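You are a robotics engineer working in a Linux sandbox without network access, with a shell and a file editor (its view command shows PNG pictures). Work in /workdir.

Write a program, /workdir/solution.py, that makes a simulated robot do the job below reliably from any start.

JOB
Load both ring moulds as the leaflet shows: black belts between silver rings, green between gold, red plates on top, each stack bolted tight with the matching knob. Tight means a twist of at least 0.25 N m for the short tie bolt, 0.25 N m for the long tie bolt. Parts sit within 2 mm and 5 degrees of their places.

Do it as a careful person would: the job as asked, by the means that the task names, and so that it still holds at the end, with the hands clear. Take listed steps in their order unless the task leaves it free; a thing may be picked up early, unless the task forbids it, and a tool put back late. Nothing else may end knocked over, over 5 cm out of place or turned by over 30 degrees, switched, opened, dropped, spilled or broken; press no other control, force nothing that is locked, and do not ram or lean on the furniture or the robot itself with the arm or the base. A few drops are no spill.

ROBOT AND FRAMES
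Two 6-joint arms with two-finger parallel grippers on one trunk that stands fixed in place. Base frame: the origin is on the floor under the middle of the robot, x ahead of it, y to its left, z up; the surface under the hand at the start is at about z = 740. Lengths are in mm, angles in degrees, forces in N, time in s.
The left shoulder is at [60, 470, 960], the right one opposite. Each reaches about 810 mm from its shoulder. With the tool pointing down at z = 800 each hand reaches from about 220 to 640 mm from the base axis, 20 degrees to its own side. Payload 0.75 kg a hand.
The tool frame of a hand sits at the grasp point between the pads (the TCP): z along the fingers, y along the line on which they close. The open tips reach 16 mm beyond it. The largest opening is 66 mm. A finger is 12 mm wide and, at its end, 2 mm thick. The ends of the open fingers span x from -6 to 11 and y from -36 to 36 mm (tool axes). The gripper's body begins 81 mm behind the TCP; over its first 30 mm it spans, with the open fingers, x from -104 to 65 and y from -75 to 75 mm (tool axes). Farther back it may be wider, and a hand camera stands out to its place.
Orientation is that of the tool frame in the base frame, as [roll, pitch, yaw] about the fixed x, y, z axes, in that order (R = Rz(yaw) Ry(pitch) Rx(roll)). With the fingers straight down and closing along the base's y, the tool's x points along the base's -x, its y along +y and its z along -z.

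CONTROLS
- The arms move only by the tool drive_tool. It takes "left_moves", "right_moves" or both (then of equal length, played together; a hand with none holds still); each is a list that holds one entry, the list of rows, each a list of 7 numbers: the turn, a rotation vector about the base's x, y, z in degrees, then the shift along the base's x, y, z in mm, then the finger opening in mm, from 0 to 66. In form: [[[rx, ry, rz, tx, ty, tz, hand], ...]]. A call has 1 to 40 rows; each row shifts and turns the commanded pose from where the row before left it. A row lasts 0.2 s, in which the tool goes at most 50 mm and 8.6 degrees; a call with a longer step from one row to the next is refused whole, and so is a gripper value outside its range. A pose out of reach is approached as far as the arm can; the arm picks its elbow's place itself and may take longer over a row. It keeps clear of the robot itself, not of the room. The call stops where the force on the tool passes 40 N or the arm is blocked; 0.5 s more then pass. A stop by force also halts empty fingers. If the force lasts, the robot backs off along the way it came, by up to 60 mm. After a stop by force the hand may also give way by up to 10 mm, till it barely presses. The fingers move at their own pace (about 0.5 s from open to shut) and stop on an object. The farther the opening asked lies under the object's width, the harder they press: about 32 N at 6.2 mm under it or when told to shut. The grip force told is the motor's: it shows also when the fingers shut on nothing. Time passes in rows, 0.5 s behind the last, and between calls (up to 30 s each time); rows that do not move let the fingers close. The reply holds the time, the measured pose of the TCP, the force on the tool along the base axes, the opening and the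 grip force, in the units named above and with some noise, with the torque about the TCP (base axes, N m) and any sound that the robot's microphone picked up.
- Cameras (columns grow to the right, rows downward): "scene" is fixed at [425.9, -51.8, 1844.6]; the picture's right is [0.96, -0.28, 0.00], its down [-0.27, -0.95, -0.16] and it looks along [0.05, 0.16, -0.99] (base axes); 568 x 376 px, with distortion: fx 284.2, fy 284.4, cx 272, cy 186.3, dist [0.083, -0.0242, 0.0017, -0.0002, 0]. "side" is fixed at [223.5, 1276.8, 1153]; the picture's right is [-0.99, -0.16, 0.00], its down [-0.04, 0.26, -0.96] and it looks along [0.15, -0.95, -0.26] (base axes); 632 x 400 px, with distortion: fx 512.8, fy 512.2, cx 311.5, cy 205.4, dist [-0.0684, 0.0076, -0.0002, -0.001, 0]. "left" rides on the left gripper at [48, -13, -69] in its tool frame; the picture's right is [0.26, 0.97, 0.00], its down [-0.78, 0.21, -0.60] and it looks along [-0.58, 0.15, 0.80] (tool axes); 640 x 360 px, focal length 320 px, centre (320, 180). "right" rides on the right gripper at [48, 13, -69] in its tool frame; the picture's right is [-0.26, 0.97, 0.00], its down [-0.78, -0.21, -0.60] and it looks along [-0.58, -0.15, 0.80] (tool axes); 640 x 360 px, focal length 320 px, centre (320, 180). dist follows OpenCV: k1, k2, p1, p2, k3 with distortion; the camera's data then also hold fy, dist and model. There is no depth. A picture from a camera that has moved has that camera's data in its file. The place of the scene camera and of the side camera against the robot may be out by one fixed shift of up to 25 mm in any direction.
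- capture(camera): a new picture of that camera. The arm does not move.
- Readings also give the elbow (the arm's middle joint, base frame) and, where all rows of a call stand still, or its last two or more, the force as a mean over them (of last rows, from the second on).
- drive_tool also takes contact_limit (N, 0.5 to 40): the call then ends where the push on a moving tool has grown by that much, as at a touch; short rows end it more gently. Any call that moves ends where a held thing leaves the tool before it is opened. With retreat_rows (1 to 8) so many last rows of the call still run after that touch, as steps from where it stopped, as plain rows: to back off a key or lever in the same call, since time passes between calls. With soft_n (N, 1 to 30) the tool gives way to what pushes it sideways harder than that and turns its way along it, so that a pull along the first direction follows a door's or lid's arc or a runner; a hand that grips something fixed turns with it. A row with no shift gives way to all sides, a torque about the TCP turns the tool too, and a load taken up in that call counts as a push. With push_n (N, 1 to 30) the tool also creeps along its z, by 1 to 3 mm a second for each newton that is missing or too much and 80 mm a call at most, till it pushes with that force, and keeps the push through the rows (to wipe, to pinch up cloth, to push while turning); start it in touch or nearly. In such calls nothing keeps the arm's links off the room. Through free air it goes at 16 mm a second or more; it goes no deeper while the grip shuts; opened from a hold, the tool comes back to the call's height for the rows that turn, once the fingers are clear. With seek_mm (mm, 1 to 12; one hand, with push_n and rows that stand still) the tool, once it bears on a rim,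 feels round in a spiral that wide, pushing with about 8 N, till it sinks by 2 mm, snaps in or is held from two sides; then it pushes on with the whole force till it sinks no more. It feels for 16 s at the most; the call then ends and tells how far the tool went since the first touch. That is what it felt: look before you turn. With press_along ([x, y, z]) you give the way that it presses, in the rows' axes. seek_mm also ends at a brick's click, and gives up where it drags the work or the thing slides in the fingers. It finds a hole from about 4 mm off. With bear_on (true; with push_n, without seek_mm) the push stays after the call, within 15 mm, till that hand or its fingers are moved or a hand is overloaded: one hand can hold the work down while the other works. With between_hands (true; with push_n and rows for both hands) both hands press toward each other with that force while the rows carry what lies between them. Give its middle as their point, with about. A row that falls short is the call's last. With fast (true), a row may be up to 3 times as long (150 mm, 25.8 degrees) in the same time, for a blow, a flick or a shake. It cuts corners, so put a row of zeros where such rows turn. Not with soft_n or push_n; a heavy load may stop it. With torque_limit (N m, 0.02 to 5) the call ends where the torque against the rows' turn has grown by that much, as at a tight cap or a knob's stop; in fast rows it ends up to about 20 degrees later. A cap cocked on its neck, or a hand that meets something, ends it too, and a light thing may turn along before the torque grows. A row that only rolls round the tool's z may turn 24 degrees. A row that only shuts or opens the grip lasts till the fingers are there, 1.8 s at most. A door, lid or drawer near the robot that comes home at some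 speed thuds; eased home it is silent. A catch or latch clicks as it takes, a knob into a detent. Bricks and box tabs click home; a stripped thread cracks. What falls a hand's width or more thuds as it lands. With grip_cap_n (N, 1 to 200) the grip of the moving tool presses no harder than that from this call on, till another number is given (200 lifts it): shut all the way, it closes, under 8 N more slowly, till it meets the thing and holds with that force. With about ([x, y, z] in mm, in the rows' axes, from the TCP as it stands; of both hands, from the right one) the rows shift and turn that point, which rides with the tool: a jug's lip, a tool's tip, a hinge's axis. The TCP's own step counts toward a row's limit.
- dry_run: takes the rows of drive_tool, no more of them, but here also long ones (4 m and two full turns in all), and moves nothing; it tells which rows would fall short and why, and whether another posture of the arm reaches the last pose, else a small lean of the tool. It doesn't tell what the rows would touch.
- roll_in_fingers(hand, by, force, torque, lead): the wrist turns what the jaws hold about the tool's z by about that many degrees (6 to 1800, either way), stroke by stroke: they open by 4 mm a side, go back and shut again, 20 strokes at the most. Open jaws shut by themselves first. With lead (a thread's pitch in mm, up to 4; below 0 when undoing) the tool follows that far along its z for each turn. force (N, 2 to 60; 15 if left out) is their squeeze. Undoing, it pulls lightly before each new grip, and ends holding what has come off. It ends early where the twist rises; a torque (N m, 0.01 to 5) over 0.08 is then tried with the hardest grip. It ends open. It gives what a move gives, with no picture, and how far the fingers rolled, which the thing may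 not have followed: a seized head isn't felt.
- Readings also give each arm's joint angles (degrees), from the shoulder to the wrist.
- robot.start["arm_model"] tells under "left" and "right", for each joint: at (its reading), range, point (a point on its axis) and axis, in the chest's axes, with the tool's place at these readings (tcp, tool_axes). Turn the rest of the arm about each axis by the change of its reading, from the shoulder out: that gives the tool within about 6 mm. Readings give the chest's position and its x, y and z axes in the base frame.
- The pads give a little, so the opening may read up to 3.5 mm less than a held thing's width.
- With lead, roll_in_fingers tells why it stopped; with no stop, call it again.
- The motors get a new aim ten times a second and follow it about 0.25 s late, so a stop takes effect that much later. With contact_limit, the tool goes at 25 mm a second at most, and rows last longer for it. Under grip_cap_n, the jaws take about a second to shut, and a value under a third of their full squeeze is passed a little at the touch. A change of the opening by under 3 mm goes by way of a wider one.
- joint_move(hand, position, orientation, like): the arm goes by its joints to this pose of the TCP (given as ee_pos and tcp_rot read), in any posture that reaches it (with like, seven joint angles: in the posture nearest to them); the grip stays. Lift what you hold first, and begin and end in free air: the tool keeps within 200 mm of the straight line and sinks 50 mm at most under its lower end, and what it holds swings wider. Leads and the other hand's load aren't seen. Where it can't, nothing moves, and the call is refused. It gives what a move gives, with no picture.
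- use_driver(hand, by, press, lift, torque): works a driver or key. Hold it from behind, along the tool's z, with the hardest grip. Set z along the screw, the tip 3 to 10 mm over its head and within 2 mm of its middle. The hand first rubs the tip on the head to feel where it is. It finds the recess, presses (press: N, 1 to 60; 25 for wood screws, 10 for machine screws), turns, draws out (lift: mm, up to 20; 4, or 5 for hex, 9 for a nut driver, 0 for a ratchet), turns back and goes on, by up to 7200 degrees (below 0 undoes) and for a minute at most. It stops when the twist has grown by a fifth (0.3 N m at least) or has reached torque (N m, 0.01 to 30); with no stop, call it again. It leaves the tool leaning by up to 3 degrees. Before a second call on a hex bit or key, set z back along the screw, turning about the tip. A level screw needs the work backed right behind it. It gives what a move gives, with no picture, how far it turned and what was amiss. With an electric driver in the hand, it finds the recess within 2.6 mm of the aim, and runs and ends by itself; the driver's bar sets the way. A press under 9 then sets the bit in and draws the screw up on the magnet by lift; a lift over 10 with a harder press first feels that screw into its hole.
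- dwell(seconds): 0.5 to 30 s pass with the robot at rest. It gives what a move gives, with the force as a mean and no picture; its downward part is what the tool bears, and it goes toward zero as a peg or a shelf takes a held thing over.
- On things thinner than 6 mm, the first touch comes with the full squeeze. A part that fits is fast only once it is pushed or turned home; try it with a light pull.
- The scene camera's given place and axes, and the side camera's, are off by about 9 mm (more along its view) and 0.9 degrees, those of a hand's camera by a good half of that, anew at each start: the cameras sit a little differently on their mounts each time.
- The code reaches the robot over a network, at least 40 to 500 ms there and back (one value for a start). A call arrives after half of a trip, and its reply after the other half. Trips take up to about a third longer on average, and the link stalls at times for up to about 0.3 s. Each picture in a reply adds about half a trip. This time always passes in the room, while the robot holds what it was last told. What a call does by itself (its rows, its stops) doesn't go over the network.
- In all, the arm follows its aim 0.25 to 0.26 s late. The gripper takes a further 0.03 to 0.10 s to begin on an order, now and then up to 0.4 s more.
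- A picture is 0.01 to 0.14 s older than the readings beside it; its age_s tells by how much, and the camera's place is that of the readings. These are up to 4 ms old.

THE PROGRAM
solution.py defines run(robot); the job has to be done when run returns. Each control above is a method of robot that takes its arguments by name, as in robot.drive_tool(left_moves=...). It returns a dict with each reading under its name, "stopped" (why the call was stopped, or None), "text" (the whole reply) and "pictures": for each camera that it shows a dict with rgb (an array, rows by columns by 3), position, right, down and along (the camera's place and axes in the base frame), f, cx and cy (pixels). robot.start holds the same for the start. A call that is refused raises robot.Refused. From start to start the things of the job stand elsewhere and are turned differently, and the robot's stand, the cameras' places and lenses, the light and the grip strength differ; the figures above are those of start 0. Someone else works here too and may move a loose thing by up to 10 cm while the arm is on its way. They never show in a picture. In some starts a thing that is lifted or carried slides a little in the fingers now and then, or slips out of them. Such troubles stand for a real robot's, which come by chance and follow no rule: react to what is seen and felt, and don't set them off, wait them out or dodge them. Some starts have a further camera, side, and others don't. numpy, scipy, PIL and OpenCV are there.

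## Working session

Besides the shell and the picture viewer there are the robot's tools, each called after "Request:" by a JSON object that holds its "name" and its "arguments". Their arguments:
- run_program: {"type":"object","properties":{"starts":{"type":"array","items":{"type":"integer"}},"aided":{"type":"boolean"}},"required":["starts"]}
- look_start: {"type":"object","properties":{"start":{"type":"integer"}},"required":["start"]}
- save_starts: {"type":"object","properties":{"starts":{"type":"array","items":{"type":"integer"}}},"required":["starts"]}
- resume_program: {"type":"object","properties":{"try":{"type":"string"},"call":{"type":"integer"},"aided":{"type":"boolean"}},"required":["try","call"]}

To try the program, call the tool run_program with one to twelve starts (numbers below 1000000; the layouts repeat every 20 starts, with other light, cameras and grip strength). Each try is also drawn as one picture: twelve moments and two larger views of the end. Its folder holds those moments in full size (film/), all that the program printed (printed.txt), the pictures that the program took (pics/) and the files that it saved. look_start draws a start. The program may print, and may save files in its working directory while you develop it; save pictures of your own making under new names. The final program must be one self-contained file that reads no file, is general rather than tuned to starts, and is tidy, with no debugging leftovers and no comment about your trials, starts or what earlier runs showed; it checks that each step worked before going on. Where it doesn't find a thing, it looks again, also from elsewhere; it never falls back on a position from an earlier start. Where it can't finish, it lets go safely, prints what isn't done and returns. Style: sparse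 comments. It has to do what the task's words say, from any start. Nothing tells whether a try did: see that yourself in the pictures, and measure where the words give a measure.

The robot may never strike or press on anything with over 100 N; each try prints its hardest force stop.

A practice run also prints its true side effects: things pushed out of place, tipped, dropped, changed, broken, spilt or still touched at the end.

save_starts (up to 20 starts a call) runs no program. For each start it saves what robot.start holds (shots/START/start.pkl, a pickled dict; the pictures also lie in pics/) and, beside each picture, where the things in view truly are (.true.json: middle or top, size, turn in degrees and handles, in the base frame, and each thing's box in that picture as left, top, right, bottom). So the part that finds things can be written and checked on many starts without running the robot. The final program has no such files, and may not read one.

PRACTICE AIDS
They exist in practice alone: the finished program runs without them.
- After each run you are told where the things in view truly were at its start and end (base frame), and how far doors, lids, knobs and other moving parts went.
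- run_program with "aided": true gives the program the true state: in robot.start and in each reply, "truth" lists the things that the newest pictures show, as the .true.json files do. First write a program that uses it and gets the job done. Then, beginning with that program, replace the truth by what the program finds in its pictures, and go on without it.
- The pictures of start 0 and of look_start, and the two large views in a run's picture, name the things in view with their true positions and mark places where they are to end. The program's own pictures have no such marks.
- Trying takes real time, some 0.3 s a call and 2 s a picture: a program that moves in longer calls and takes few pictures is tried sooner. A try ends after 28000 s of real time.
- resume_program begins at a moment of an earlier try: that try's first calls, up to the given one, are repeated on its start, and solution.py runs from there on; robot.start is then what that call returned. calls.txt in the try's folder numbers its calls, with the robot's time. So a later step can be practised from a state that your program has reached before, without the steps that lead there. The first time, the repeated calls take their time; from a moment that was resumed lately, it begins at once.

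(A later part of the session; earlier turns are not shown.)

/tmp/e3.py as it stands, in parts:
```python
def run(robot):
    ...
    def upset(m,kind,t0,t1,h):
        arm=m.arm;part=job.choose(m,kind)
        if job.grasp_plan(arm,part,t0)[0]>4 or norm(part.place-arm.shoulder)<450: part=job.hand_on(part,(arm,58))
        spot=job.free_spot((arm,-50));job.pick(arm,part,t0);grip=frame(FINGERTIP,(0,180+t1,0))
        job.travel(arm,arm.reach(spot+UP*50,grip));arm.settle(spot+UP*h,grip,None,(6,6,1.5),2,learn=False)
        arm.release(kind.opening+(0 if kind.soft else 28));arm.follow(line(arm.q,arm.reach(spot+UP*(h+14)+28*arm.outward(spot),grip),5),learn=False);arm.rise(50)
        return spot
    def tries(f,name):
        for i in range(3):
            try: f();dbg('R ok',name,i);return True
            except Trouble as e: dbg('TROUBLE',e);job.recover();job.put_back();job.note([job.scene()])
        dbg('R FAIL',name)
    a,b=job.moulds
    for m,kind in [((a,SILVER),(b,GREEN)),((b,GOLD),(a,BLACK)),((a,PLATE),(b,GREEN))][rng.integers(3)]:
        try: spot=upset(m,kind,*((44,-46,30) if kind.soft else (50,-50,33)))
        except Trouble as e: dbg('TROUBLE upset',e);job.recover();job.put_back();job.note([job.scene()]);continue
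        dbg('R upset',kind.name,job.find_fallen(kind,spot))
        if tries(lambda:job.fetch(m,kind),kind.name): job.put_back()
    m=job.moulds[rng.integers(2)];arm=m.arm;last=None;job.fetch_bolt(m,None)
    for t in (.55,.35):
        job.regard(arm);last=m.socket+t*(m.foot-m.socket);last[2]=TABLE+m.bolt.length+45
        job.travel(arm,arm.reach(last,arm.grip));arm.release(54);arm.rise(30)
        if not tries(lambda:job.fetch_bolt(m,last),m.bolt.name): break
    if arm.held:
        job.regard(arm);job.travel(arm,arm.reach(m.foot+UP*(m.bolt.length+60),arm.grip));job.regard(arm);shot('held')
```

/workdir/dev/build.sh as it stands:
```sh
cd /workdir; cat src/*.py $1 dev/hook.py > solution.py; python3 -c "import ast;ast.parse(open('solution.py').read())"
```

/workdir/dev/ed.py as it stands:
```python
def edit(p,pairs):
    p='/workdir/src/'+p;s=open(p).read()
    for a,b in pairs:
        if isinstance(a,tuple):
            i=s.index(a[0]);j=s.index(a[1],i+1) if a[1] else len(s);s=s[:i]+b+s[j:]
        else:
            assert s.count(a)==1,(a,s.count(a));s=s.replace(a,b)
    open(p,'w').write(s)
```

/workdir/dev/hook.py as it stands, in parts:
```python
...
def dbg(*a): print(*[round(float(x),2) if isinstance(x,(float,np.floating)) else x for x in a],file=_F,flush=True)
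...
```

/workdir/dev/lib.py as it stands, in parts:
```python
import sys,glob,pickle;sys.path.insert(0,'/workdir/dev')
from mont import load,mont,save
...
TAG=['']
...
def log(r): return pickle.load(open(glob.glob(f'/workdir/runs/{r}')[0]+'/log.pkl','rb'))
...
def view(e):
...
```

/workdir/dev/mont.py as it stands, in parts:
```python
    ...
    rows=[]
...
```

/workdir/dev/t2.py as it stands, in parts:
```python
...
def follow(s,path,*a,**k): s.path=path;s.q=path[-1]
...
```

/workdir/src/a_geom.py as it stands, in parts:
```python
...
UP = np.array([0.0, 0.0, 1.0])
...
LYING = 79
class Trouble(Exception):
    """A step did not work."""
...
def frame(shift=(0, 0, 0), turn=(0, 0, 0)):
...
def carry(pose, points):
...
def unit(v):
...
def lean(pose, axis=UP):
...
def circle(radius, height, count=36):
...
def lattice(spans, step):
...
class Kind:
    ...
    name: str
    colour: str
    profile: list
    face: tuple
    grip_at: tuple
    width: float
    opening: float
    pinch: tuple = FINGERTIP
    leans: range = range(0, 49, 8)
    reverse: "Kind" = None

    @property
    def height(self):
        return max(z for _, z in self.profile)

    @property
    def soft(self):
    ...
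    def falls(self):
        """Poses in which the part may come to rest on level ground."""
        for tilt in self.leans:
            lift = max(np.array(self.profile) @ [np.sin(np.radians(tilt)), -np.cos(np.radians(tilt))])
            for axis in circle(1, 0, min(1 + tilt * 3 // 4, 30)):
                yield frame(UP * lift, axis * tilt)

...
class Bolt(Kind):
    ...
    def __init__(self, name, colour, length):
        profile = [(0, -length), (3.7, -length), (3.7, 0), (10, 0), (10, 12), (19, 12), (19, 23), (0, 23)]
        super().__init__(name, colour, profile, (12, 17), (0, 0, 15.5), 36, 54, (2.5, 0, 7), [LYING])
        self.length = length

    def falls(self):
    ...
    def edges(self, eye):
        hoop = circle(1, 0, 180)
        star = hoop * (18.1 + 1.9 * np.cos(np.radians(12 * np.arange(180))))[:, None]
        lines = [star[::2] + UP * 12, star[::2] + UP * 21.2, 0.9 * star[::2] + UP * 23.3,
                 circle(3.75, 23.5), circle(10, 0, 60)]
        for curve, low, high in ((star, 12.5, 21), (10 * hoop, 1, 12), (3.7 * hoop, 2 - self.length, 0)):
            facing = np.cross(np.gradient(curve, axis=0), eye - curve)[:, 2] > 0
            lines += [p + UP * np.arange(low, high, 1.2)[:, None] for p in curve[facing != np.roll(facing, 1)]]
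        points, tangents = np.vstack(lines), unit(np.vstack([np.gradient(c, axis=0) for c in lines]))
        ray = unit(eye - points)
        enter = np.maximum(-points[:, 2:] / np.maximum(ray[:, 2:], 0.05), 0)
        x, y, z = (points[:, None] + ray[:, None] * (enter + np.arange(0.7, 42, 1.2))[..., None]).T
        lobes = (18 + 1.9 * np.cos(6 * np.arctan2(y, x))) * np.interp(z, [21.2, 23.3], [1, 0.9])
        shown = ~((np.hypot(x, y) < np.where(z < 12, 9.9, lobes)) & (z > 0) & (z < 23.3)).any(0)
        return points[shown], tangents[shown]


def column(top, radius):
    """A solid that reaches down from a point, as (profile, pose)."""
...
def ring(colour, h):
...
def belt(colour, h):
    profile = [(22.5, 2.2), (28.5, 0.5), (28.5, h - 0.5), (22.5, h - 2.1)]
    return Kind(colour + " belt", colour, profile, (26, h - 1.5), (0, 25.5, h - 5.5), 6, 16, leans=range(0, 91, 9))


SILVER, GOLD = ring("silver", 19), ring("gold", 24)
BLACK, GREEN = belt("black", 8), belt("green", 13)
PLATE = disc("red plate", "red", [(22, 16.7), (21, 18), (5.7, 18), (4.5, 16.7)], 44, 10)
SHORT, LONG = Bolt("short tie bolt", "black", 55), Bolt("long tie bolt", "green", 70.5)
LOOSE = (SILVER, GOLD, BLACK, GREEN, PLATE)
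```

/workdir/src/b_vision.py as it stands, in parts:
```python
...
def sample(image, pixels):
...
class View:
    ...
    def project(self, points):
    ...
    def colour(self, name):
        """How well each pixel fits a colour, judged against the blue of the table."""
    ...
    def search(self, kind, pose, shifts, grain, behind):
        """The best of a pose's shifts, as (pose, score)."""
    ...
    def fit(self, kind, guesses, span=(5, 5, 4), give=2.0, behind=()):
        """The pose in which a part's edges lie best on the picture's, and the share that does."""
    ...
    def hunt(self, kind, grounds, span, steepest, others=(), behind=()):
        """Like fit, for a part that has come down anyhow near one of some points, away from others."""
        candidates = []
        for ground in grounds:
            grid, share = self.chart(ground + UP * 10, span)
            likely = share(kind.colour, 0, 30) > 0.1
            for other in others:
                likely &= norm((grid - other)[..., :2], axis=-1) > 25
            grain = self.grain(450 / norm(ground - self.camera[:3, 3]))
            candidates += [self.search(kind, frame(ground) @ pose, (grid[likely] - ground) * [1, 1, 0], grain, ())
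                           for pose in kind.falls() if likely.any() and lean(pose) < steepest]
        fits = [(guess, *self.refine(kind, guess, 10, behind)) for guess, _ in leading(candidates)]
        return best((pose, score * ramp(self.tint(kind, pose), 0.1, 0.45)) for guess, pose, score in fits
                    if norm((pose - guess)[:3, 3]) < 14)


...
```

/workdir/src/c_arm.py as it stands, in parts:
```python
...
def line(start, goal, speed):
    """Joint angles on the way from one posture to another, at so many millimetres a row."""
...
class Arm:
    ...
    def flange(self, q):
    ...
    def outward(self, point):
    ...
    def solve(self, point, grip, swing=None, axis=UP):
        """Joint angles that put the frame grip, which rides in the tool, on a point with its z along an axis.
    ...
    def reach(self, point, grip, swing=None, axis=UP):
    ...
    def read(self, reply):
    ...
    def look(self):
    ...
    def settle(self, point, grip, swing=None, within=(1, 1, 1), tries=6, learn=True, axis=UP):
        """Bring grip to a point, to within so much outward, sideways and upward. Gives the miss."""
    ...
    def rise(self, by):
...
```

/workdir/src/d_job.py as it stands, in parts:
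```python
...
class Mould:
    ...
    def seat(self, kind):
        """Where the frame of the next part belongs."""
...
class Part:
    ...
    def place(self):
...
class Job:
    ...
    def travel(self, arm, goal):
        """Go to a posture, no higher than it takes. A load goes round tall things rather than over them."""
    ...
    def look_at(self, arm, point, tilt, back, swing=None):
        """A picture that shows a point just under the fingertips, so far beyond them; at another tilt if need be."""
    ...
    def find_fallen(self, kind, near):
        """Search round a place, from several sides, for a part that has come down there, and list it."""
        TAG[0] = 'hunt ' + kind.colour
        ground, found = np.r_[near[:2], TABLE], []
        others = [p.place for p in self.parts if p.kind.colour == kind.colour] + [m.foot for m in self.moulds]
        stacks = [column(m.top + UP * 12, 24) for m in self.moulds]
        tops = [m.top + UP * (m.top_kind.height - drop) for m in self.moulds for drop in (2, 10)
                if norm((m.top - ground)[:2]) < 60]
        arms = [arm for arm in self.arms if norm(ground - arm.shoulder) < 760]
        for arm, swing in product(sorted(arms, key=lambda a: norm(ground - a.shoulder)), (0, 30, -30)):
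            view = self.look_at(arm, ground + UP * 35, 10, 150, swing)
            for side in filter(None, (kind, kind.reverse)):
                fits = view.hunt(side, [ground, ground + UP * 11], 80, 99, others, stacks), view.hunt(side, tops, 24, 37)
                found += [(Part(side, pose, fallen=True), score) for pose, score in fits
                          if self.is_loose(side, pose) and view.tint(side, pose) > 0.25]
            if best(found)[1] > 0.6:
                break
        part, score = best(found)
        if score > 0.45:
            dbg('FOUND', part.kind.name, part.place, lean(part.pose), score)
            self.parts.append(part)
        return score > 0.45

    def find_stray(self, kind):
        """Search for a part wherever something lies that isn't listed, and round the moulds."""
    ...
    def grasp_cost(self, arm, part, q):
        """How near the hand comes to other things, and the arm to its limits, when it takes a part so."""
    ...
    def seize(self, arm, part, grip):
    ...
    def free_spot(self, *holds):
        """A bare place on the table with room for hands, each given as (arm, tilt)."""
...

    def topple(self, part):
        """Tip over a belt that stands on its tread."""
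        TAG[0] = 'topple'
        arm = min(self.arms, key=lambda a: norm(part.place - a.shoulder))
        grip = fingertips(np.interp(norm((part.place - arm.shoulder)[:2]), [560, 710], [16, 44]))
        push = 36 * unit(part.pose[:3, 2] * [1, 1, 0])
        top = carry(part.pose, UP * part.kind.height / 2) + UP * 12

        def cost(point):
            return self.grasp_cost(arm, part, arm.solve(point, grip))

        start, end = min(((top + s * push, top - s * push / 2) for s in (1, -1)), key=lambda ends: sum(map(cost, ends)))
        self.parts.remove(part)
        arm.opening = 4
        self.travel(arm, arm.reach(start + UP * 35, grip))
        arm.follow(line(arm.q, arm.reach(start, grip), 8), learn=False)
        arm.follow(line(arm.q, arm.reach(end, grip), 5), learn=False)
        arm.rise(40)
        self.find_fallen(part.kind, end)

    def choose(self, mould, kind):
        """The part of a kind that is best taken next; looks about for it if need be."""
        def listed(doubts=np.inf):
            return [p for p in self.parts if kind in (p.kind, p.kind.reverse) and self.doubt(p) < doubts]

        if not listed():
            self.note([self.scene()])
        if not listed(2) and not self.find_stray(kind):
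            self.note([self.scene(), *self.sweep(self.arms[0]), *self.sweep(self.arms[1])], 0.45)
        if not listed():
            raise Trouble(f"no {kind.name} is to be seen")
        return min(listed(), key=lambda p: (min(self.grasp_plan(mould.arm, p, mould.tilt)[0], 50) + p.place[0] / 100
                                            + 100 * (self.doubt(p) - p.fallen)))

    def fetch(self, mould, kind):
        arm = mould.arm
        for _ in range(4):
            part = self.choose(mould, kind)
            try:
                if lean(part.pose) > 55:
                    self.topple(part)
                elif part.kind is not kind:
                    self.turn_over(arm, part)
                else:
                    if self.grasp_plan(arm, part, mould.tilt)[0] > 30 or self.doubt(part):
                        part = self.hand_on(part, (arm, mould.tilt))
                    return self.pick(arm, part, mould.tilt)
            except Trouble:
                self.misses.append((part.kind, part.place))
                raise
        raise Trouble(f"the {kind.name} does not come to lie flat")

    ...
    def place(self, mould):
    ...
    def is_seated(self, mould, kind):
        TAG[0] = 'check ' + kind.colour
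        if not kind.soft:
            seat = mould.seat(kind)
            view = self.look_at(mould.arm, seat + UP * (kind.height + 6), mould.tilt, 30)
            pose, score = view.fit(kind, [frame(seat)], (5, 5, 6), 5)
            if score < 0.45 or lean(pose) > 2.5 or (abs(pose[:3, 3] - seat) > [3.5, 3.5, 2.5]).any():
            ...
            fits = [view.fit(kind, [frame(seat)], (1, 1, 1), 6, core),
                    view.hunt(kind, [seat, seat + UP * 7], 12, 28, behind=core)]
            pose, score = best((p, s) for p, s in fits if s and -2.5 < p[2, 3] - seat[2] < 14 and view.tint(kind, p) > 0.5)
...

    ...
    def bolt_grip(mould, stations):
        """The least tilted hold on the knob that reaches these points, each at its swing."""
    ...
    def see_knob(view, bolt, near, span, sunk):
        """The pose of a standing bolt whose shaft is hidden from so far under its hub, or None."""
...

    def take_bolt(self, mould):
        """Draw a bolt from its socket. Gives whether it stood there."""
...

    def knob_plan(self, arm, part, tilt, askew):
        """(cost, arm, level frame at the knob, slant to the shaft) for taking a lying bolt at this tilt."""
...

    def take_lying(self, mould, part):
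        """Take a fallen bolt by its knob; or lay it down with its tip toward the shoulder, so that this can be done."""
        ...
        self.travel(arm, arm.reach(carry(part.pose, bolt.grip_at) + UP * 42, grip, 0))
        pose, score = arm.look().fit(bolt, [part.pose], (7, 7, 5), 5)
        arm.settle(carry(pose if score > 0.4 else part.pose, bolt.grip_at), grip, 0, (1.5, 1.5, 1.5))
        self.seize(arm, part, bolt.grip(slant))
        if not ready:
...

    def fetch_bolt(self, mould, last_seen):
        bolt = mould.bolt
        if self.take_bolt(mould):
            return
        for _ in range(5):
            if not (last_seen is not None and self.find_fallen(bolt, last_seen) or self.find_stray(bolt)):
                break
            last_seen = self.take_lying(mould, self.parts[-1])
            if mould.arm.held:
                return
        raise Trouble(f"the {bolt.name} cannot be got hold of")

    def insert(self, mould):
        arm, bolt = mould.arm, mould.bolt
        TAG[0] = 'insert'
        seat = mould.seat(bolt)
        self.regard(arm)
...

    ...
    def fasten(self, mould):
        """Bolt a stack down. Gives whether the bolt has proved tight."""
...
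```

View /tmp/a.png

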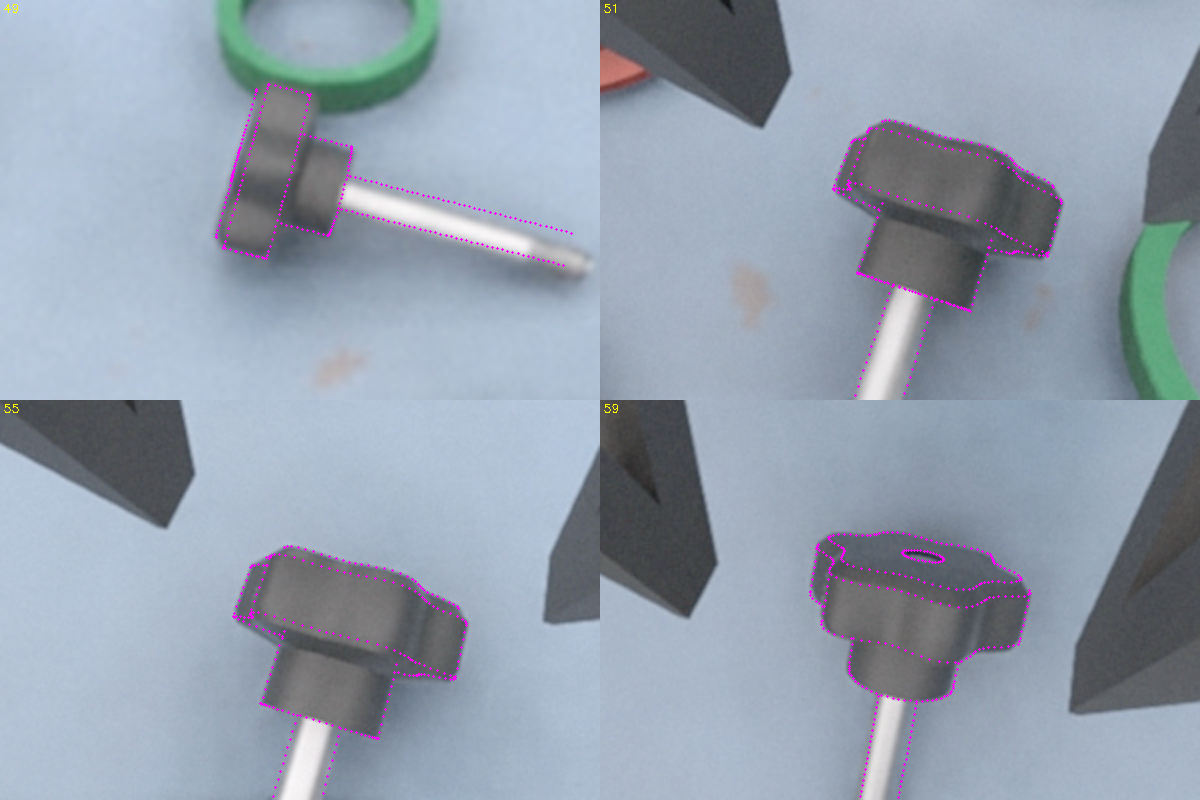

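```bash
cd /workdir/dev; cat > /tmp/p4.py <<'E'
import sys;sys.path.insert(0,'/workdir/dev')
from ed import edit
edit('a_geom.py',[
('''        lines = [star[::2] + UP * 12, star[::2] + UP * 21.2, 0.9 * star[::2] + UP * 23.3,
                 circle(3.75, 23.5), circle(10, 0, 60)]
''','''        levels, sizes = (10, 12, 21.2, 23.3), (0.9, 1, 1, 0.9)
        lines = [size * star[::2] + UP * z for z, size in zip(levels, sizes)] + [circle(3.75, 23.5), circle(10, 0, 60)]
'''),
('np.interp(z, [21.2, 23.3], [1, 0.9])','np.interp(z, levels, sizes)'),
('np.where(z < 12, 9.9, lobes)','np.where(z < 10, 9.9, lobes)'),
('[LYING])','(0, LYING, 180))'),
('circle(1, 0, min(1 + tilt * 3 // 4, 30))','circle(1, 0, min(1 + tilt % 180 * 3 // 4, 30))'),
('    leans: range = range(0, 49, 8)','    leans: tuple = tuple(range(0, 49, 8))'),
('6, 16, leans=range(0, 91, 9))','6, 16,\n                leans=tuple(range(0, 91, 9)))'),
])
edit('b_vision.py',[
(('        candidates = []\n        for ground in grounds:','        fits = [(guess'),'''        candidates = []
        for ground in grounds:
            scale = self.focal / norm(ground - self.camera[:3, 3])
            grain, haze = self.grain(1.4 * scale), cv2.blur(self.colour(kind.colour) * self.free, (int(60 * scale),) * 2)
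            shifts = lattice((span, span, 0), 2).reshape(-1, 3)
            vacant = np.all([norm((ground + shifts - other)[:, :2], axis=1) > 25 for other in others], 0)
            for pose in (frame(ground) @ fall for fall in kind.falls() if lean(fall) <= steepest):
                at = self.project(carry(pose, UP * kind.face[1]) + shifts)
                likely = vacant & (sample(haze, at[None])[0] > 0.05)
                if likely.any():
                    candidates.append(self.search(kind, pose, shifts[likely], grain, ()))
'''),
])
edit('d_job.py',[
('80, 99, others, stacks), view.hunt(side, tops, 24, 37)','80, 180, others, stacks), view.hunt(side, tops, 24, 37)'),
(('    def topple(self','    def choose'),'''    def topple(self, part):
        """Tip over a belt that stands on its tread, or a bolt on its knob. Gives the place where it falls."""
        TAG[0] = 'topple'
        kind, arm = part.kind, min(self.arms, key=lambda a: norm(part.place - a.shoulder))
        grip = frame((2.5, 0, 7), (0, 180 + np.interp(norm((part.place - arm.shoulder)[:2]), [560, 710], [16, 44]), 0))
        if kind.soft:
            top, way = carry(part.pose, UP * kind.height / 2) + UP * 22, unit(part.pose[:3, 2] * [1, 1, 0])
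        else:
            top, way = part.place + UP * (kind.length - 16), np.cross(UP, arm.outward(part.place))
        start, end = min(((top + 36 * w, top - (20 if kind.soft else 45) * w) for w in (way, -way)),
                         key=lambda ends: sum(self.grasp_cost(arm, part, arm.solve(p, grip)) for p in ends))
        self.parts.remove(part)
        arm.opening = 4
        self.travel(arm, arm.reach(start + UP * 35, grip))
        arm.follow(line(arm.q, arm.reach(start, grip), 8), learn=False)
        arm.follow(line(arm.q, arm.reach(end, grip), 5), learn=False)
        arm.rise(40)
        return end

'''),
('                    self.topple(part)\n','                    self.find_fallen(kind, self.topple(part))\n'),
('if lean(part.pose) > 55:','if kind.soft and lean(part.pose) > 55:'),
(('    def take_bolt(self','    def knob_plan'),'''    def take_standing(self, mould, near):
        """Take a bolt by its knob if it stands near a place."""
        arm, bolt = mould.arm, mould.bolt
        TAG[0] = 'take bolt'
        clear = UP * (bolt.length + 22)
        grip = self.bolt_grip(mould, [(mould.seat(bolt) + clear, None), (near + clear, None)])
        knob = self.see_knob(self.look_at(arm, near + UP * 17, 15, 90), bolt, near, (27, 27, 9), 18)
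        if knob is not None:
            self.travel(arm, arm.reach(knob[:3, 3] + UP * 26, grip))
            knob = self.see_knob(arm.look(), bolt, knob[:3, 3], (5, 5, 4), 18)
        if knob is not None:
            arm.settle(knob[:3, 3], grip)
            self.seize(arm, Part(bolt, knob), grip)
            arm.rise(bolt.length + 5)

'''),
('''        pose, score = arm.look().fit(bolt, [part.pose], (7, 7, 5), 5)
        arm.settle(carry(pose if score > 0.4 else''','''        pose, score = arm.look().fit(bolt, [part.pose], (9, 9, 7), 5)
        arm.settle(carry(pose if score > 0.3 else'''),
(('    def fetch_bolt(self','    def insert('),'''    def fetch_bolt(self, mould, last_seen):
        bolt = mould.bolt
        self.take_standing(mould, mould.socket)
        for _ in range(6):
            if mould.arm.held:
                return
            if not (last_seen is not None and self.find_fallen(bolt, last_seen) or self.find_stray(bolt)):
                break
            part = self.parts[-1]
            if lean(part.pose) < 20:
                self.take_standing(mould, self.parts.pop().place)
            else:
                last_seen = self.topple(part) if lean(part.pose) > 150 else self.take_lying(mould, part)
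        raise Trouble(f"the {bolt.name} cannot be got hold of")

'''),
])
E
python3 /tmp/p4.py; cat > t1.py <<'E'
from lib import *
import time
K={k.name:k for k in(*LOOSE,SHORT,LONG,SILVER.reverse,GOLD.reverse,PLATE.reverse)}
for r,ids in (('5',(48,49,54)),('7',(48,49,50,52,56,62,63,64,68)),('12',(50,51,52,53))):
    V=log('026_start'+r)['views']
    for i in ids:
        e=V[i];v=view(e);f=e['fits'][0];g,a,k=f['args'];t=time.time()
        p,s=v.hunt(K[f['kind']],g,a[0],180,*a[2:]);print(r,i,p[:3,3].round(),round(lean(p)),round(s,2),round(time.time()-t,1),end=' | ')
    print()
# regression on belt checks, ring fits and knobs
for r in ('025_start13','025_start3'):
    V=log(r)['views'];D={}
    for e in V:
        for f in e['fits']:
            k=K[f['kind']]
            if len(D.get((k.name,'args' in f),[]))>=8 or k.soft and 'args' not in f: continue
            v=view(e);v.camera=f['camera']
            if 'args' in f:
                g,a,kw=f['args']
                if a[0]!=12: continue
                p,s=v.hunt(k,g,12,28,**kw)
            elif isinstance(k,Bolt):
                if e['tag']!='turn': continue
                p,s=v.fit(k,[f['pose']],(2,2,2),3,[column(f['pose'][:3,3]-UP,20)])
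            else: p,s=v.fit(k,[f['pose']],(2,2,2))
            if f['score']>.5: D.setdefault((k.name,'args' in f),[]).append([*(p-f['pose'])[:3,3],s-f['score']])
    for k,d in D.items(): print(r,k,np.mean(d,0),np.abs(d).max(0))
E
python3 t1.py
```

```text
5 48 [ 566. -296.  808.] 0 0.73 2.7 | 5 49 [ 565. -295.  808.] 0 0.77 2.7 | 5 54 [ 564. -296.  809.] 1 0.77 1.7 | 
7 48 [535. 273. 758.] 79 0.3 4.7 | 7 49 [543. 275. 749.] 77 0.51 4.7 | 7 50 [539. 271. 750.] 76 0.37 5.1 | 7 52 [392. 504. 749.] 81 0.44 2.3 | 7 56 [342. 557. 750.] 81 0.47 2.6 | 7 62 [482. 291. 759.] 179 0.49 2.8 | 7 63 [482. 292. 759.] 179 0.51 3.1 | 7 64 [481. 290. 759.] 179 0.54 3.1 | 7 68 [483. 291. 759.] 179 0.54 4.3 | 
12 50 [ 511. -195.  808.] 0 0.83 3.1 | 12 51 [ 511. -194.  808.] 0 0.8 3.3 | 12 52 [ 512. -196.  809.] 1 0.84 2.9 | 12 53 [ 511. -195.  808.] 0 0.84 3.7 | 
025_start13 ('silver ring', False) [ 0.07 -0.07 -0.05  0.  ] [0.12 0.13 0.09 0.01]
025_start13 ('gold ring', False) [ 0.1   0.08 -0.08  0.  ] [0.21 0.17 0.11 0.01]
025_start13 ('black belt', True) [ 0.01 -0.01 -0.01  0.  ] [0.03 0.03 0.04 0.02]
025_start13 ('green belt', True) [ 0.   -0.    0.01  0.01] [0.01 0.01 0.03 0.01]
025_start13 ('red plate', False) [-0.12  0.02  0.07 -0.01] [0.19 0.12 0.12 0.05]
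025_start13 ('short tie bolt', False) [ 0.02 -0.04 -0.02 -0.  ] [0.04 0.06 0.03 0.01]
025_start13 ('long tie bolt', False) [ 0.04  0.   -0.02 -0.02] [0.12 0.05 0.06 0.04]
025_start3 ('silver ring', False) [ 0.05 -0.06 -0.   -0.  ] [0.12 0.15 0.09 0.03]
025_start3 ('gold ring', False) [ 0.1   0.05 -0.07 -0.  ] [0.19 0.12 0.1  0.01]
025_start3 ('black belt', True) [-0.38  0.41  0.36 -0.07] [2.5  2.56 2.25 0.38]
025_start3 ('green belt', True) [-0.01 -0.    0.02  0.01] [0.01 0.01 0.04 0.02]
025_start3 ('red plate', False) [-0.11  0.02  0.05 -0.01] [0.21 0.2  0.14 0.03]
025_start3 ('short tie bolt', False) [ 0.   -0.01 -0.   -0.06] [0.02 0.03 0.01 0.08]
025_start3 ('long tie bolt', False) [ 0.04  0.   -0.02  0.  ] [0.08 0.01 0.04 0.02]
```

```bash
cd /workdir/dev; cat > t1.py <<'E'
from lib import *
import os
n=0
for d in sorted(glob.glob('/workdir/runs/025_*')):
    V=log(os.path.basename(d))['views']
    for i,e in enumerate(V):
        for j,f in enumerate(e['fits']):
            if f['kind']=='black belt' and 'args' in f and f['args'][1][0]==12:
                g,a,kw=f['args'];v=view(e);v.camera=f['camera'];n+=1
                p,s=v.hunt(BLACK,g,12,28,**kw)
                if abs(s-f['score'])>.1:
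                    BLACK.leans=tuple(range(0,91,8));p2,s2=v.hunt(BLACK,g,12,28,**kw);BLACK.leans=tuple(range(0,91,9))
                    print(d[-8:],i,'old',round(f['score'],2),f['pose'][:3,3]-g[0],round(lean(f['pose']),1),'new',round(s,2),'step8',round(s2,2),'plain fit',round(e['fits'][j-1]['score'],2))
print(n)
E
python3 t1.py
```

```text
_start14 55 old 0.88 [ 0.79 -0.46  0.35] 0.2 new 0.6 step8 0.67 plain fit 0.9
5_start3 110 old 0.76 [ 0.59 -0.14  1.92] 4.6 new 0.39 step8 0.73 plain fit 0.33
5_start6 105 old 0.86 [0.32 0.48 2.09] 4.5 new 0.76 step8 0.65 plain fit 0.51
5_start8 32 old 0.64 [ 1.07 -0.96  0.37] 2.6 new 0.78 step8 0.78 plain fit 0.48
5_start8 33 old 0.7 [ 1.08 -0.59 -0.23] 0.3 new 0.57 step8 0.57 plain fit 0.46
51
```

```bash
cd /workdir/dev; python3 - <<'E'
from ed import edit
edit('a_geom.py',[('circle(1, 0, min(1 + tilt % 180 * 3 // 4, 30))','circle(1, 0, min(6 + tilt // 2, 30) if tilt % 180 else 1)'),
('leans=tuple(range(0, 91, 9)))','leans=(0, 4, 8, 16, 24, 32, 40, 50, 60, 70, 80, 90))')])
edit('d_job.py',[('12, 28, behind','12, 25, behind'),
('''        if score > 0.45:
            dbg('FOUND', part.kind.name, part.place, lean(part.pose), score)
            self.parts.append(part)
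        return score > 0.45
''','''        if score < (0.35 if isinstance(kind, Bolt) else 0.45):
            return False
        dbg('FOUND', part.kind.name, part.place, lean(part.pose), score)
        self.parts.append(part)
        return True
'''),
(("        self.parts.remove(part)\n        ready =","        self.seize(arm, part, bolt.grip(slant))"),'''        self.parts.remove(part)
        ready = arm is mould.arm and slant <= 50
        spot = None if ready else self.free_spot((arm, slant - LYING), (mould.arm, -35 * (arm is mould.arm)))
        arm.opening = bolt.opening
        self.travel(arm, arm.reach(carry(part.pose, bolt.grip_at) + UP * 42, grip, 0))
        pose, score = arm.look().fit(bolt, [part.pose @ frame(turn=UP * turn) for turn in range(0, 60, 10)], (9, 9, 7), 5)
        if score < 0.25:
            raise Trouble(f"the {bolt.name} is not where it was")
        arm.settle(carry(pose, bolt.grip_at), grip, 0, (1.5, 1.5, 1.5))
'''),
])
E
sed -i 's/BLACK.leans=tuple(range(0,91,8));p2,s2=v.hunt(BLACK,g,12,28,\*\*kw);BLACK.leans=tuple(range(0,91,9))/s2=0/' t1.py; python3 t1.py; sed -n '/def insert/,/def is_inserted/p' ../src/d_job.py
```

```text
5_start8 32 old 0.64 [ 1.07 -0.96  0.37] 2.6 new 0.83 step8 0 plain fit 0.48
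51
    def insert(self, mould):
        arm, bolt = mould.arm, mould.bolt
        TAG[0] = 'insert'
        seat = mould.seat(bolt)
        self.regard(arm)
        self.travel(arm, arm.reach(seat + UP * (bolt.length + 20), arm.grip))
        for aside in (np.zeros(3), np.zeros(3), *circle(2, 0, 5)):
            self.regard(arm)
            arm.settle(seat + aside + UP * (bolt.length + 6), arm.grip, None, (0.7, 0.7, 2.5), 8)
            arm.follow(line(arm.q, raised(arm.q, -20), 4), learn=False)
            dbg('   in', (arm.tool() @ arm.grip)[:3, 3] - seat - UP * bolt.length)
            if (arm.tool() @ arm.grip)[2, 3] < seat[2] + bolt.length - 6:
                arm.follow(line(arm.q, arm.reach(seat + UP * 2, arm.grip), 4), learn=False)
                dbg('   down', (arm.tool() @ arm.grip)[:3, 3] - seat)
                if (arm.tool() @ arm.grip)[2, 3] < seat[2] + bolt.length / 2:
                    return arm.release(bolt.opening)
            arm.rise(seat[2] + bolt.length + 10 - (arm.tool() @ arm.grip)[2, 3])
        raise Trouble(f"the {bolt.name} does not go into its stack")

    def is_inserted(self, mould):
```

```bash
cd /workdir/dev; cat > inject.py <<'E'
# dev only: drops things on purpose
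P_PART,P_BOLT,MAXB=0.2,0.6,1
_rng=[None];_fresh=[False];_nb={}
_seize=Job.seize
def seize_(self,arm,part,grip):
    _seize(self,arm,part,grip);_fresh[0]=True
    if _rng[0] is None: _rng[0]=np.random.default_rng(int(abs(arm.q.sum())*1e4))
Job.seize=seize_
_travel=Job.travel;_drop=[False]
def travel_(self,arm,goal):
    if arm.held and _fresh[0]:
        _fresh[0]=False;b=isinstance(arm.held,Bolt)
        _drop[0]=_rng[0].random()<(P_BOLT*(_nb.get(arm.held,0)<MAXB)*(TAG[0]=='insert') if b else P_PART)
        if _drop[0]: _nb[arm.held]=_nb.get(arm.held,0)+1
    _travel(self,arm,goal)
Job.travel=travel_
_send=Arm.send
def send_(self,commands,openings=None,**k):
    if _drop[0] and self.held:
        _drop[0]=False;n=int(_rng[0].integers(5,max(6,min(17,len(commands)-4))))
        _send(self,commands[:n+2],[0]*(n-1)+[min(66,self.gap+7)]*3);_send(self,[self.command],[0])
        dbg('DROP',self.held.name,(self.flange(commands[n-1]+self.offset)@self.skew@self.grip)[:3,3],'gap',self.gap)
        raise Trouble('injected drop')
    _send(self,commands,openings,**k)
Arm.send=send_
_stroke=Job.stroke;_seated=set()
def stroke_(mould,centre,grip,press,limits):
    if mould in _seated: return _stroke(mould,centre,grip,press,limits)
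    if _stroke(mould,centre,grip,press,dict(torque_limit=.08)) and centre[2]<mould.seat(mould.bolt)[2]+1: _seated.add(mould);dbg('   SEATED')
    return False
Job.stroke=staticmethod(stroke_)
E
python3 - <<'E'
s=open('/tmp/e3.py').read()
s=s.replace("kind.opening+(0 if kind.soft else 28)","kind.opening if kind.soft else 66")
s=s.replace("[((a,SILVER),(b,GREEN)),((b,GOLD),(a,BLACK)),((a,PLATE),(b,GREEN))][rng.integers(3)]","[((a,PLATE),),((b,PLATE),)][rng.integers(2)]")
s=s[:s.index("    m=job.moulds[rng")]+'''    st=Job.stroke;n=[0]
    def few(*a):
        n[0]+=1
        if n[0]%4==0: raise StopIteration
        return st(*a)
    Job.stroke=staticmethod(few)
    for m in job.moulds:
        m.top=m.foot+UP*4*(m.ring.height-6.5);m.top_kind=PLATE
        try: job.fasten(m)
        except StopIteration: dbg('R ok',m.bolt.name);m.arm.rise(50);m.top=m.seat(m.bolt);m.top_kind=m.bolt
        except Trouble as e: dbg('R FAIL',e)
'''
open('/tmp/e4.py','w').write(open('/workdir/dev/inject.py').read().replace('0.2,0.6,1','0,1,2')+s)
E
sh build.sh /tmp/e4.py
```

```text
(no output)
```

Request:
{"name": "run_program", "arguments": {"starts": [1,8,10,15], "aided": true}}

```text
start 1: the program ran to its end; ended at 2116 s after 827 calls; force stops 0; side effects: none; picture: runs/027_start1/film.png
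truly, at the start (base frame, mm): narrow raw belt middle [367.0, 396.0, 744.0], turned -91.0 degrees; narrow mould ring middle [415.0, -79.0, 749.0], turned -119.0 degrees; narrow raw belt middle [616.0, -245.0, 744.0], turned -109.0 degrees; narrow mould ring middle [500.0, -274.0, 749.0], turned -76.0 degrees; narrow raw belt middle [433.0, 79.0, 744.0], turned -109.0 degrees; narrow mould ring middle [617.0, -153.0, 749.0], turned -113.0 degrees; narrow raw belt middle [458.0, 166.0, 744.0], turned 102.0 degrees; closing plate middle [499.0, 274.0, 749.0], turned -97.0 degrees; wide raw belt middle [576.0, 150.0, 746.0], turned 113.0 degrees; wide mould ring middle [495.0, -367.0, 752.0], turned -92.0 degrees; wide raw belt middle [500.0, 374.0, 746.0], turned -93.0 degrees; wide mould ring middle [380.0, -256.0, 752.0], turned -100.0 degrees; wide raw belt middle [406.0, -395.0, 746.0], turned -91.0 degrees; wide mould ring middle [494.0, -184.0, 752.0], turned -98.0 degrees; wide raw belt middle [596.0, 280.0, 746.0], turned -104.0 degrees; closing plate middle [375.0, 276.0, 749.0], turned -87.0 degrees
truly, at the end (base frame, mm): narrow raw belt middle [367.0, 396.0, 744.0], turned -91.0 degrees; narrow mould ring middle [371.0, -148.0, 749.0], turned -116.0 degrees; narrow raw belt middle [616.0, -245.0, 744.0], turned -109.0 degrees; narrow mould ring middle [500.0, -274.0, 749.0], turned -76.0 degrees; narrow raw belt middle [433.0, 79.0, 744.0], turned -109.0 degrees; narrow mould ring middle [617.0, -153.0, 749.0], turned -113.0 degrees; narrow raw belt middle [458.0, 166.0, 744.0], turned 102.0 degrees; closing plate middle [499.0, 274.0, 749.0], turned -97.0 degrees; wide raw belt middle [580.0, 155.0, 746.0], turned 108.0 degrees; wide mould ring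 middle [495.0, -367.0, 752.0], turned -92.0 degrees; wide raw belt middle [500.0, 374.0, 746.0], turned -93.0 degrees; wide mould ring middle [380.0, -256.0, 752.0], turned -100.0 degrees; wide raw belt middle [406.0, -395.0, 746.0], turned -91.0 degrees; wide mould ring middle [494.0, -184.0, 752.0], turned -98.0 degrees; wide raw belt middle [596.0, 280.0, 746.0], turned -104.0 degrees; closing plate middle [392.0, -7.0, 749.0], turned -100.0 degrees

start 8: the program ran to its end; ended at 1712 s after 557 calls; force stops 0; side effects: none; picture: runs/027_start8/film.png
truly, at the start (base frame, mm): narrow raw belt middle [268.0, 299.0, 744.0], turned -85.0 degrees; narrow mould ring middle [298.0, -224.0, 749.0], turned -107.0 degrees; narrow raw belt middle [526.0, -315.0, 744.0], turned -3.0 degrees; narrow mould ring middle [391.0, -312.0, 749.0], turned -90.0 degrees; narrow raw belt middle [344.0, 13.0, 744.0], turned -91.0 degrees; narrow mould ring middle [488.0, -210.0, 749.0], turned -79.0 degrees; narrow raw belt middle [292.0, 100.0, 744.0], turned -56.0 degrees; closing plate middle [396.0, 224.0, 749.0], turned -108.0 degrees; wide raw belt middle [494.0, 105.0, 746.0], turned -114.0 degrees; wide mould ring middle [395.0, -403.0, 752.0], turned -82.0 degrees; wide raw belt middle [399.0, 346.0, 746.0], turned -73.0 degrees; wide mould ring middle [304.0, -316.0, 752.0], turned -90.0 degrees; wide raw belt middle [276.0, -415.0, 746.0], turned 125.0 degrees; wide mould ring middle [388.0, -223.0, 752.0], turned -106.0 degrees; wide raw belt middle [541.0, 208.0, 746.0], turned 138.0 degrees; closing plate middle [258.0, 223.0, 749.0], turned -91.0 degrees
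truly, at the end (base frame, mm): narrow raw belt middle [268.0, 299.0, 744.0], turned -85.0 degrees; narrow mould ring middle [298.0, -224.0, 749.0], turned -107.0 degrees; narrow raw belt middle [526.0, -315.0, 744.0], turned -3.0 degrees; narrow mould ring middle [391.0, -312.0, 749.0], turned -90.0 degrees; narrow raw belt middle [344.0, 13.0, 744.0], turned -91.0 degrees; narrow mould ring middle [488.0, -210.0, 749.0], turned -79.0 degrees; narrow raw belt middle [292.0, 100.0, 744.0], turned -56.0 degrees; closing plate middle [396.0, 224.0, 749.0], turned -108.0 degrees; wide raw belt middle [499.0, 137.0, 746.0], turned -116.0 degrees; wide mould ring middle [395.0, -403.0, 752.0], turned -82.0 degrees; wide raw belt middle [399.0, 346.0, 746.0], turned -73.0 degrees; wide mould ring middle [304.0, -316.0, 752.0], turned -90.0 degrees; wide raw belt middle [276.0, -415.0, 746.0], turned 125.0 degrees; wide mould ring middle [388.0, -223.0, 752.0], turned -106.0 degrees; wide raw belt middle [541.0, 208.0, 746.0], turned 138.0 degrees; closing plate middle [258.0, 223.0, 749.0], turned -91.0 degrees

start 10: the program ran to its end; ended at 1894 s after 667 calls; force stops 1, the hardest at 40 N; side effects: none; picture: runs/027_start10/film.png
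truly, at the start (base frame, mm): narrow raw belt middle [359.0, 368.0, 744.0], turned -63.0 degrees; narrow mould ring middle [363.0, -115.0, 749.0], turned -121.0 degrees; narrow raw belt middle [609.0, -195.0, 744.0], turned -92.0 degrees; narrow mould ring middle [497.0, -255.0, 749.0], turned -97.0 degrees; narrow raw belt middle [408.0, 131.0, 744.0], turned -60.0 degrees; narrow mould ring middle [667.0, -74.0, 749.0], turned -89.0 degrees; narrow raw belt middle [508.0, 179.0, 744.0], turned -91.0 degrees; closing plate middle [493.0, 257.0, 749.0], turned -81.0 degrees; wide raw belt middle [635.0, 159.0, 746.0], turned -60.0 degrees; wide mould ring middle [492.0, -404.0, 752.0], turned -62.0 degrees; wide raw belt middle [484.0, 387.0, 746.0], turned -99.0 degrees; wide mould ring middle [401.0, -255.0, 752.0], turned -84.0 degrees; wide raw belt middle [364.0, -357.0, 746.0], turned -53.0 degrees; wide mould ring middle [505.0, -155.0, 752.0], turned -95.0 degrees; wide raw belt middle [643.0, 268.0, 746.0], turned -172.0 degrees; closing plate middle [409.0, 274.0, 749.0], turned -81.0 degrees
truly, at the end (base frame, mm): narrow raw belt middle [359.0, 368.0, 744.0], turned -63.0 degrees; narrow mould ring middle [363.0, -115.0, 749.0], turned -121.0 degrees; narrow raw belt middle [601.0, -208.0, 744.0], turned -52.0 degrees; narrow mould ring middle [497.0, -255.0, 749.0], turned -97.0 degrees; narrow raw belt middle [408.0, 131.0, 744.0], turned -60.0 degrees; narrow mould ring middle [667.0, -74.0, 749.0], turned -89.0 degrees; narrow raw belt middle [508.0, 179.0, 744.0], turned -91.0 degrees; closing plate middle [493.0, 257.0, 749.0], turned -81.0 degrees; wide raw belt middle [673.0, 110.0, 746.0], turned -58.0 degrees; wide mould ring middle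 [492.0, -404.0, 752.0], turned -62.0 degrees; wide raw belt middle [484.0, 388.0, 746.0], turned -99.0 degrees; wide mould ring middle [401.0, -255.0, 752.0], turned -84.0 degrees; wide raw belt middle [364.0, -357.0, 746.0], turned -53.0 degrees; wide mould ring middle [505.0, -155.0, 752.0], turned -95.0 degrees; wide raw belt middle [643.0, 268.0, 746.0], turned -172.0 degrees; closing plate middle [484.0, -489.0, 749.0], turned -35.0 degrees

start 15: the program ran to its end; ended at 1765 s after 613 calls; force stops 0; side effects: none; picture: runs/027_start15/film.png
truly, at the start (base frame, mm): narrow raw belt middle [333.0, 295.0, 744.0], turned -92.0 degrees; narrow mould ring middle [414.0, -227.0, 749.0], turned -82.0 degrees; narrow raw belt middle [552.0, -234.0, 744.0], turned -67.0 degrees; narrow mould ring middle [462.0, -319.0, 749.0], turned 87.0 degrees; narrow raw belt middle [355.0, 83.0, 744.0], turned -101.0 degrees; narrow mould ring middle [601.0, -123.0, 749.0], turned -108.0 degrees; narrow raw belt middle [526.0, 142.0, 744.0], turned -14.0 degrees; closing plate middle [447.0, 218.0, 749.0], turned -90.0 degrees; wide raw belt middle [608.0, 73.0, 746.0], turned -93.0 degrees; wide mould ring middle [449.0, -435.0, 752.0], turned -109.0 degrees; wide raw belt middle [460.0, 338.0, 746.0], turned -95.0 degrees; wide mould ring middle [360.0, -315.0, 752.0], turned -110.0 degrees; wide raw belt middle [336.0, -403.0, 746.0], turned -104.0 degrees; wide mould ring middle [362.0, -142.0, 752.0], turned -84.0 degrees; wide raw belt middle [573.0, 226.0, 746.0], turned 98.0 degrees; closing plate middle [321.0, 212.0, 749.0], turned -80.0 degrees
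truly, at the end (base frame, mm): narrow raw belt middle [333.0, 295.0, 744.0], turned -92.0 degrees; narrow mould ring middle [414.0, -227.0, 749.0], turned -82.0 degrees; narrow raw belt middle [552.0, -234.0, 744.0], turned -67.0 degrees; narrow mould ring middle [462.0, -319.0, 749.0], turned 87.0 degrees; narrow raw belt middle [354.0, 83.0, 744.0], turned -101.0 degrees; narrow mould ring middle [601.0, -123.0, 749.0], turned -108.0 degrees; narrow raw belt middle [526.0, 142.0, 744.0], turned -14.0 degrees; closing plate middle [447.0, 218.0, 749.0], turned -90.0 degrees; wide raw belt middle [608.0, 73.0, 746.0], turned -93.0 degrees; wide mould ring middle [449.0, -435.0, 752.0], turned -109.0 degrees; wide raw belt middle [386.0, 530.0, 768.0], turned -74.0 degrees; wide mould ring middle [360.0, -315.0, 752.0], turned -110.0 degrees; wide raw belt middle [336.0, -403.0, 746.0], turned -104.0 degrees; wide mould ring middle [362.0, -142.0, 752.0], turned -84.0 degrees; wide raw belt middle [573.0, 226.0, 746.0], turned 98.0 degrees; closing plate middle [492.0, -516.0, 749.0], turned -43.0 degrees
```

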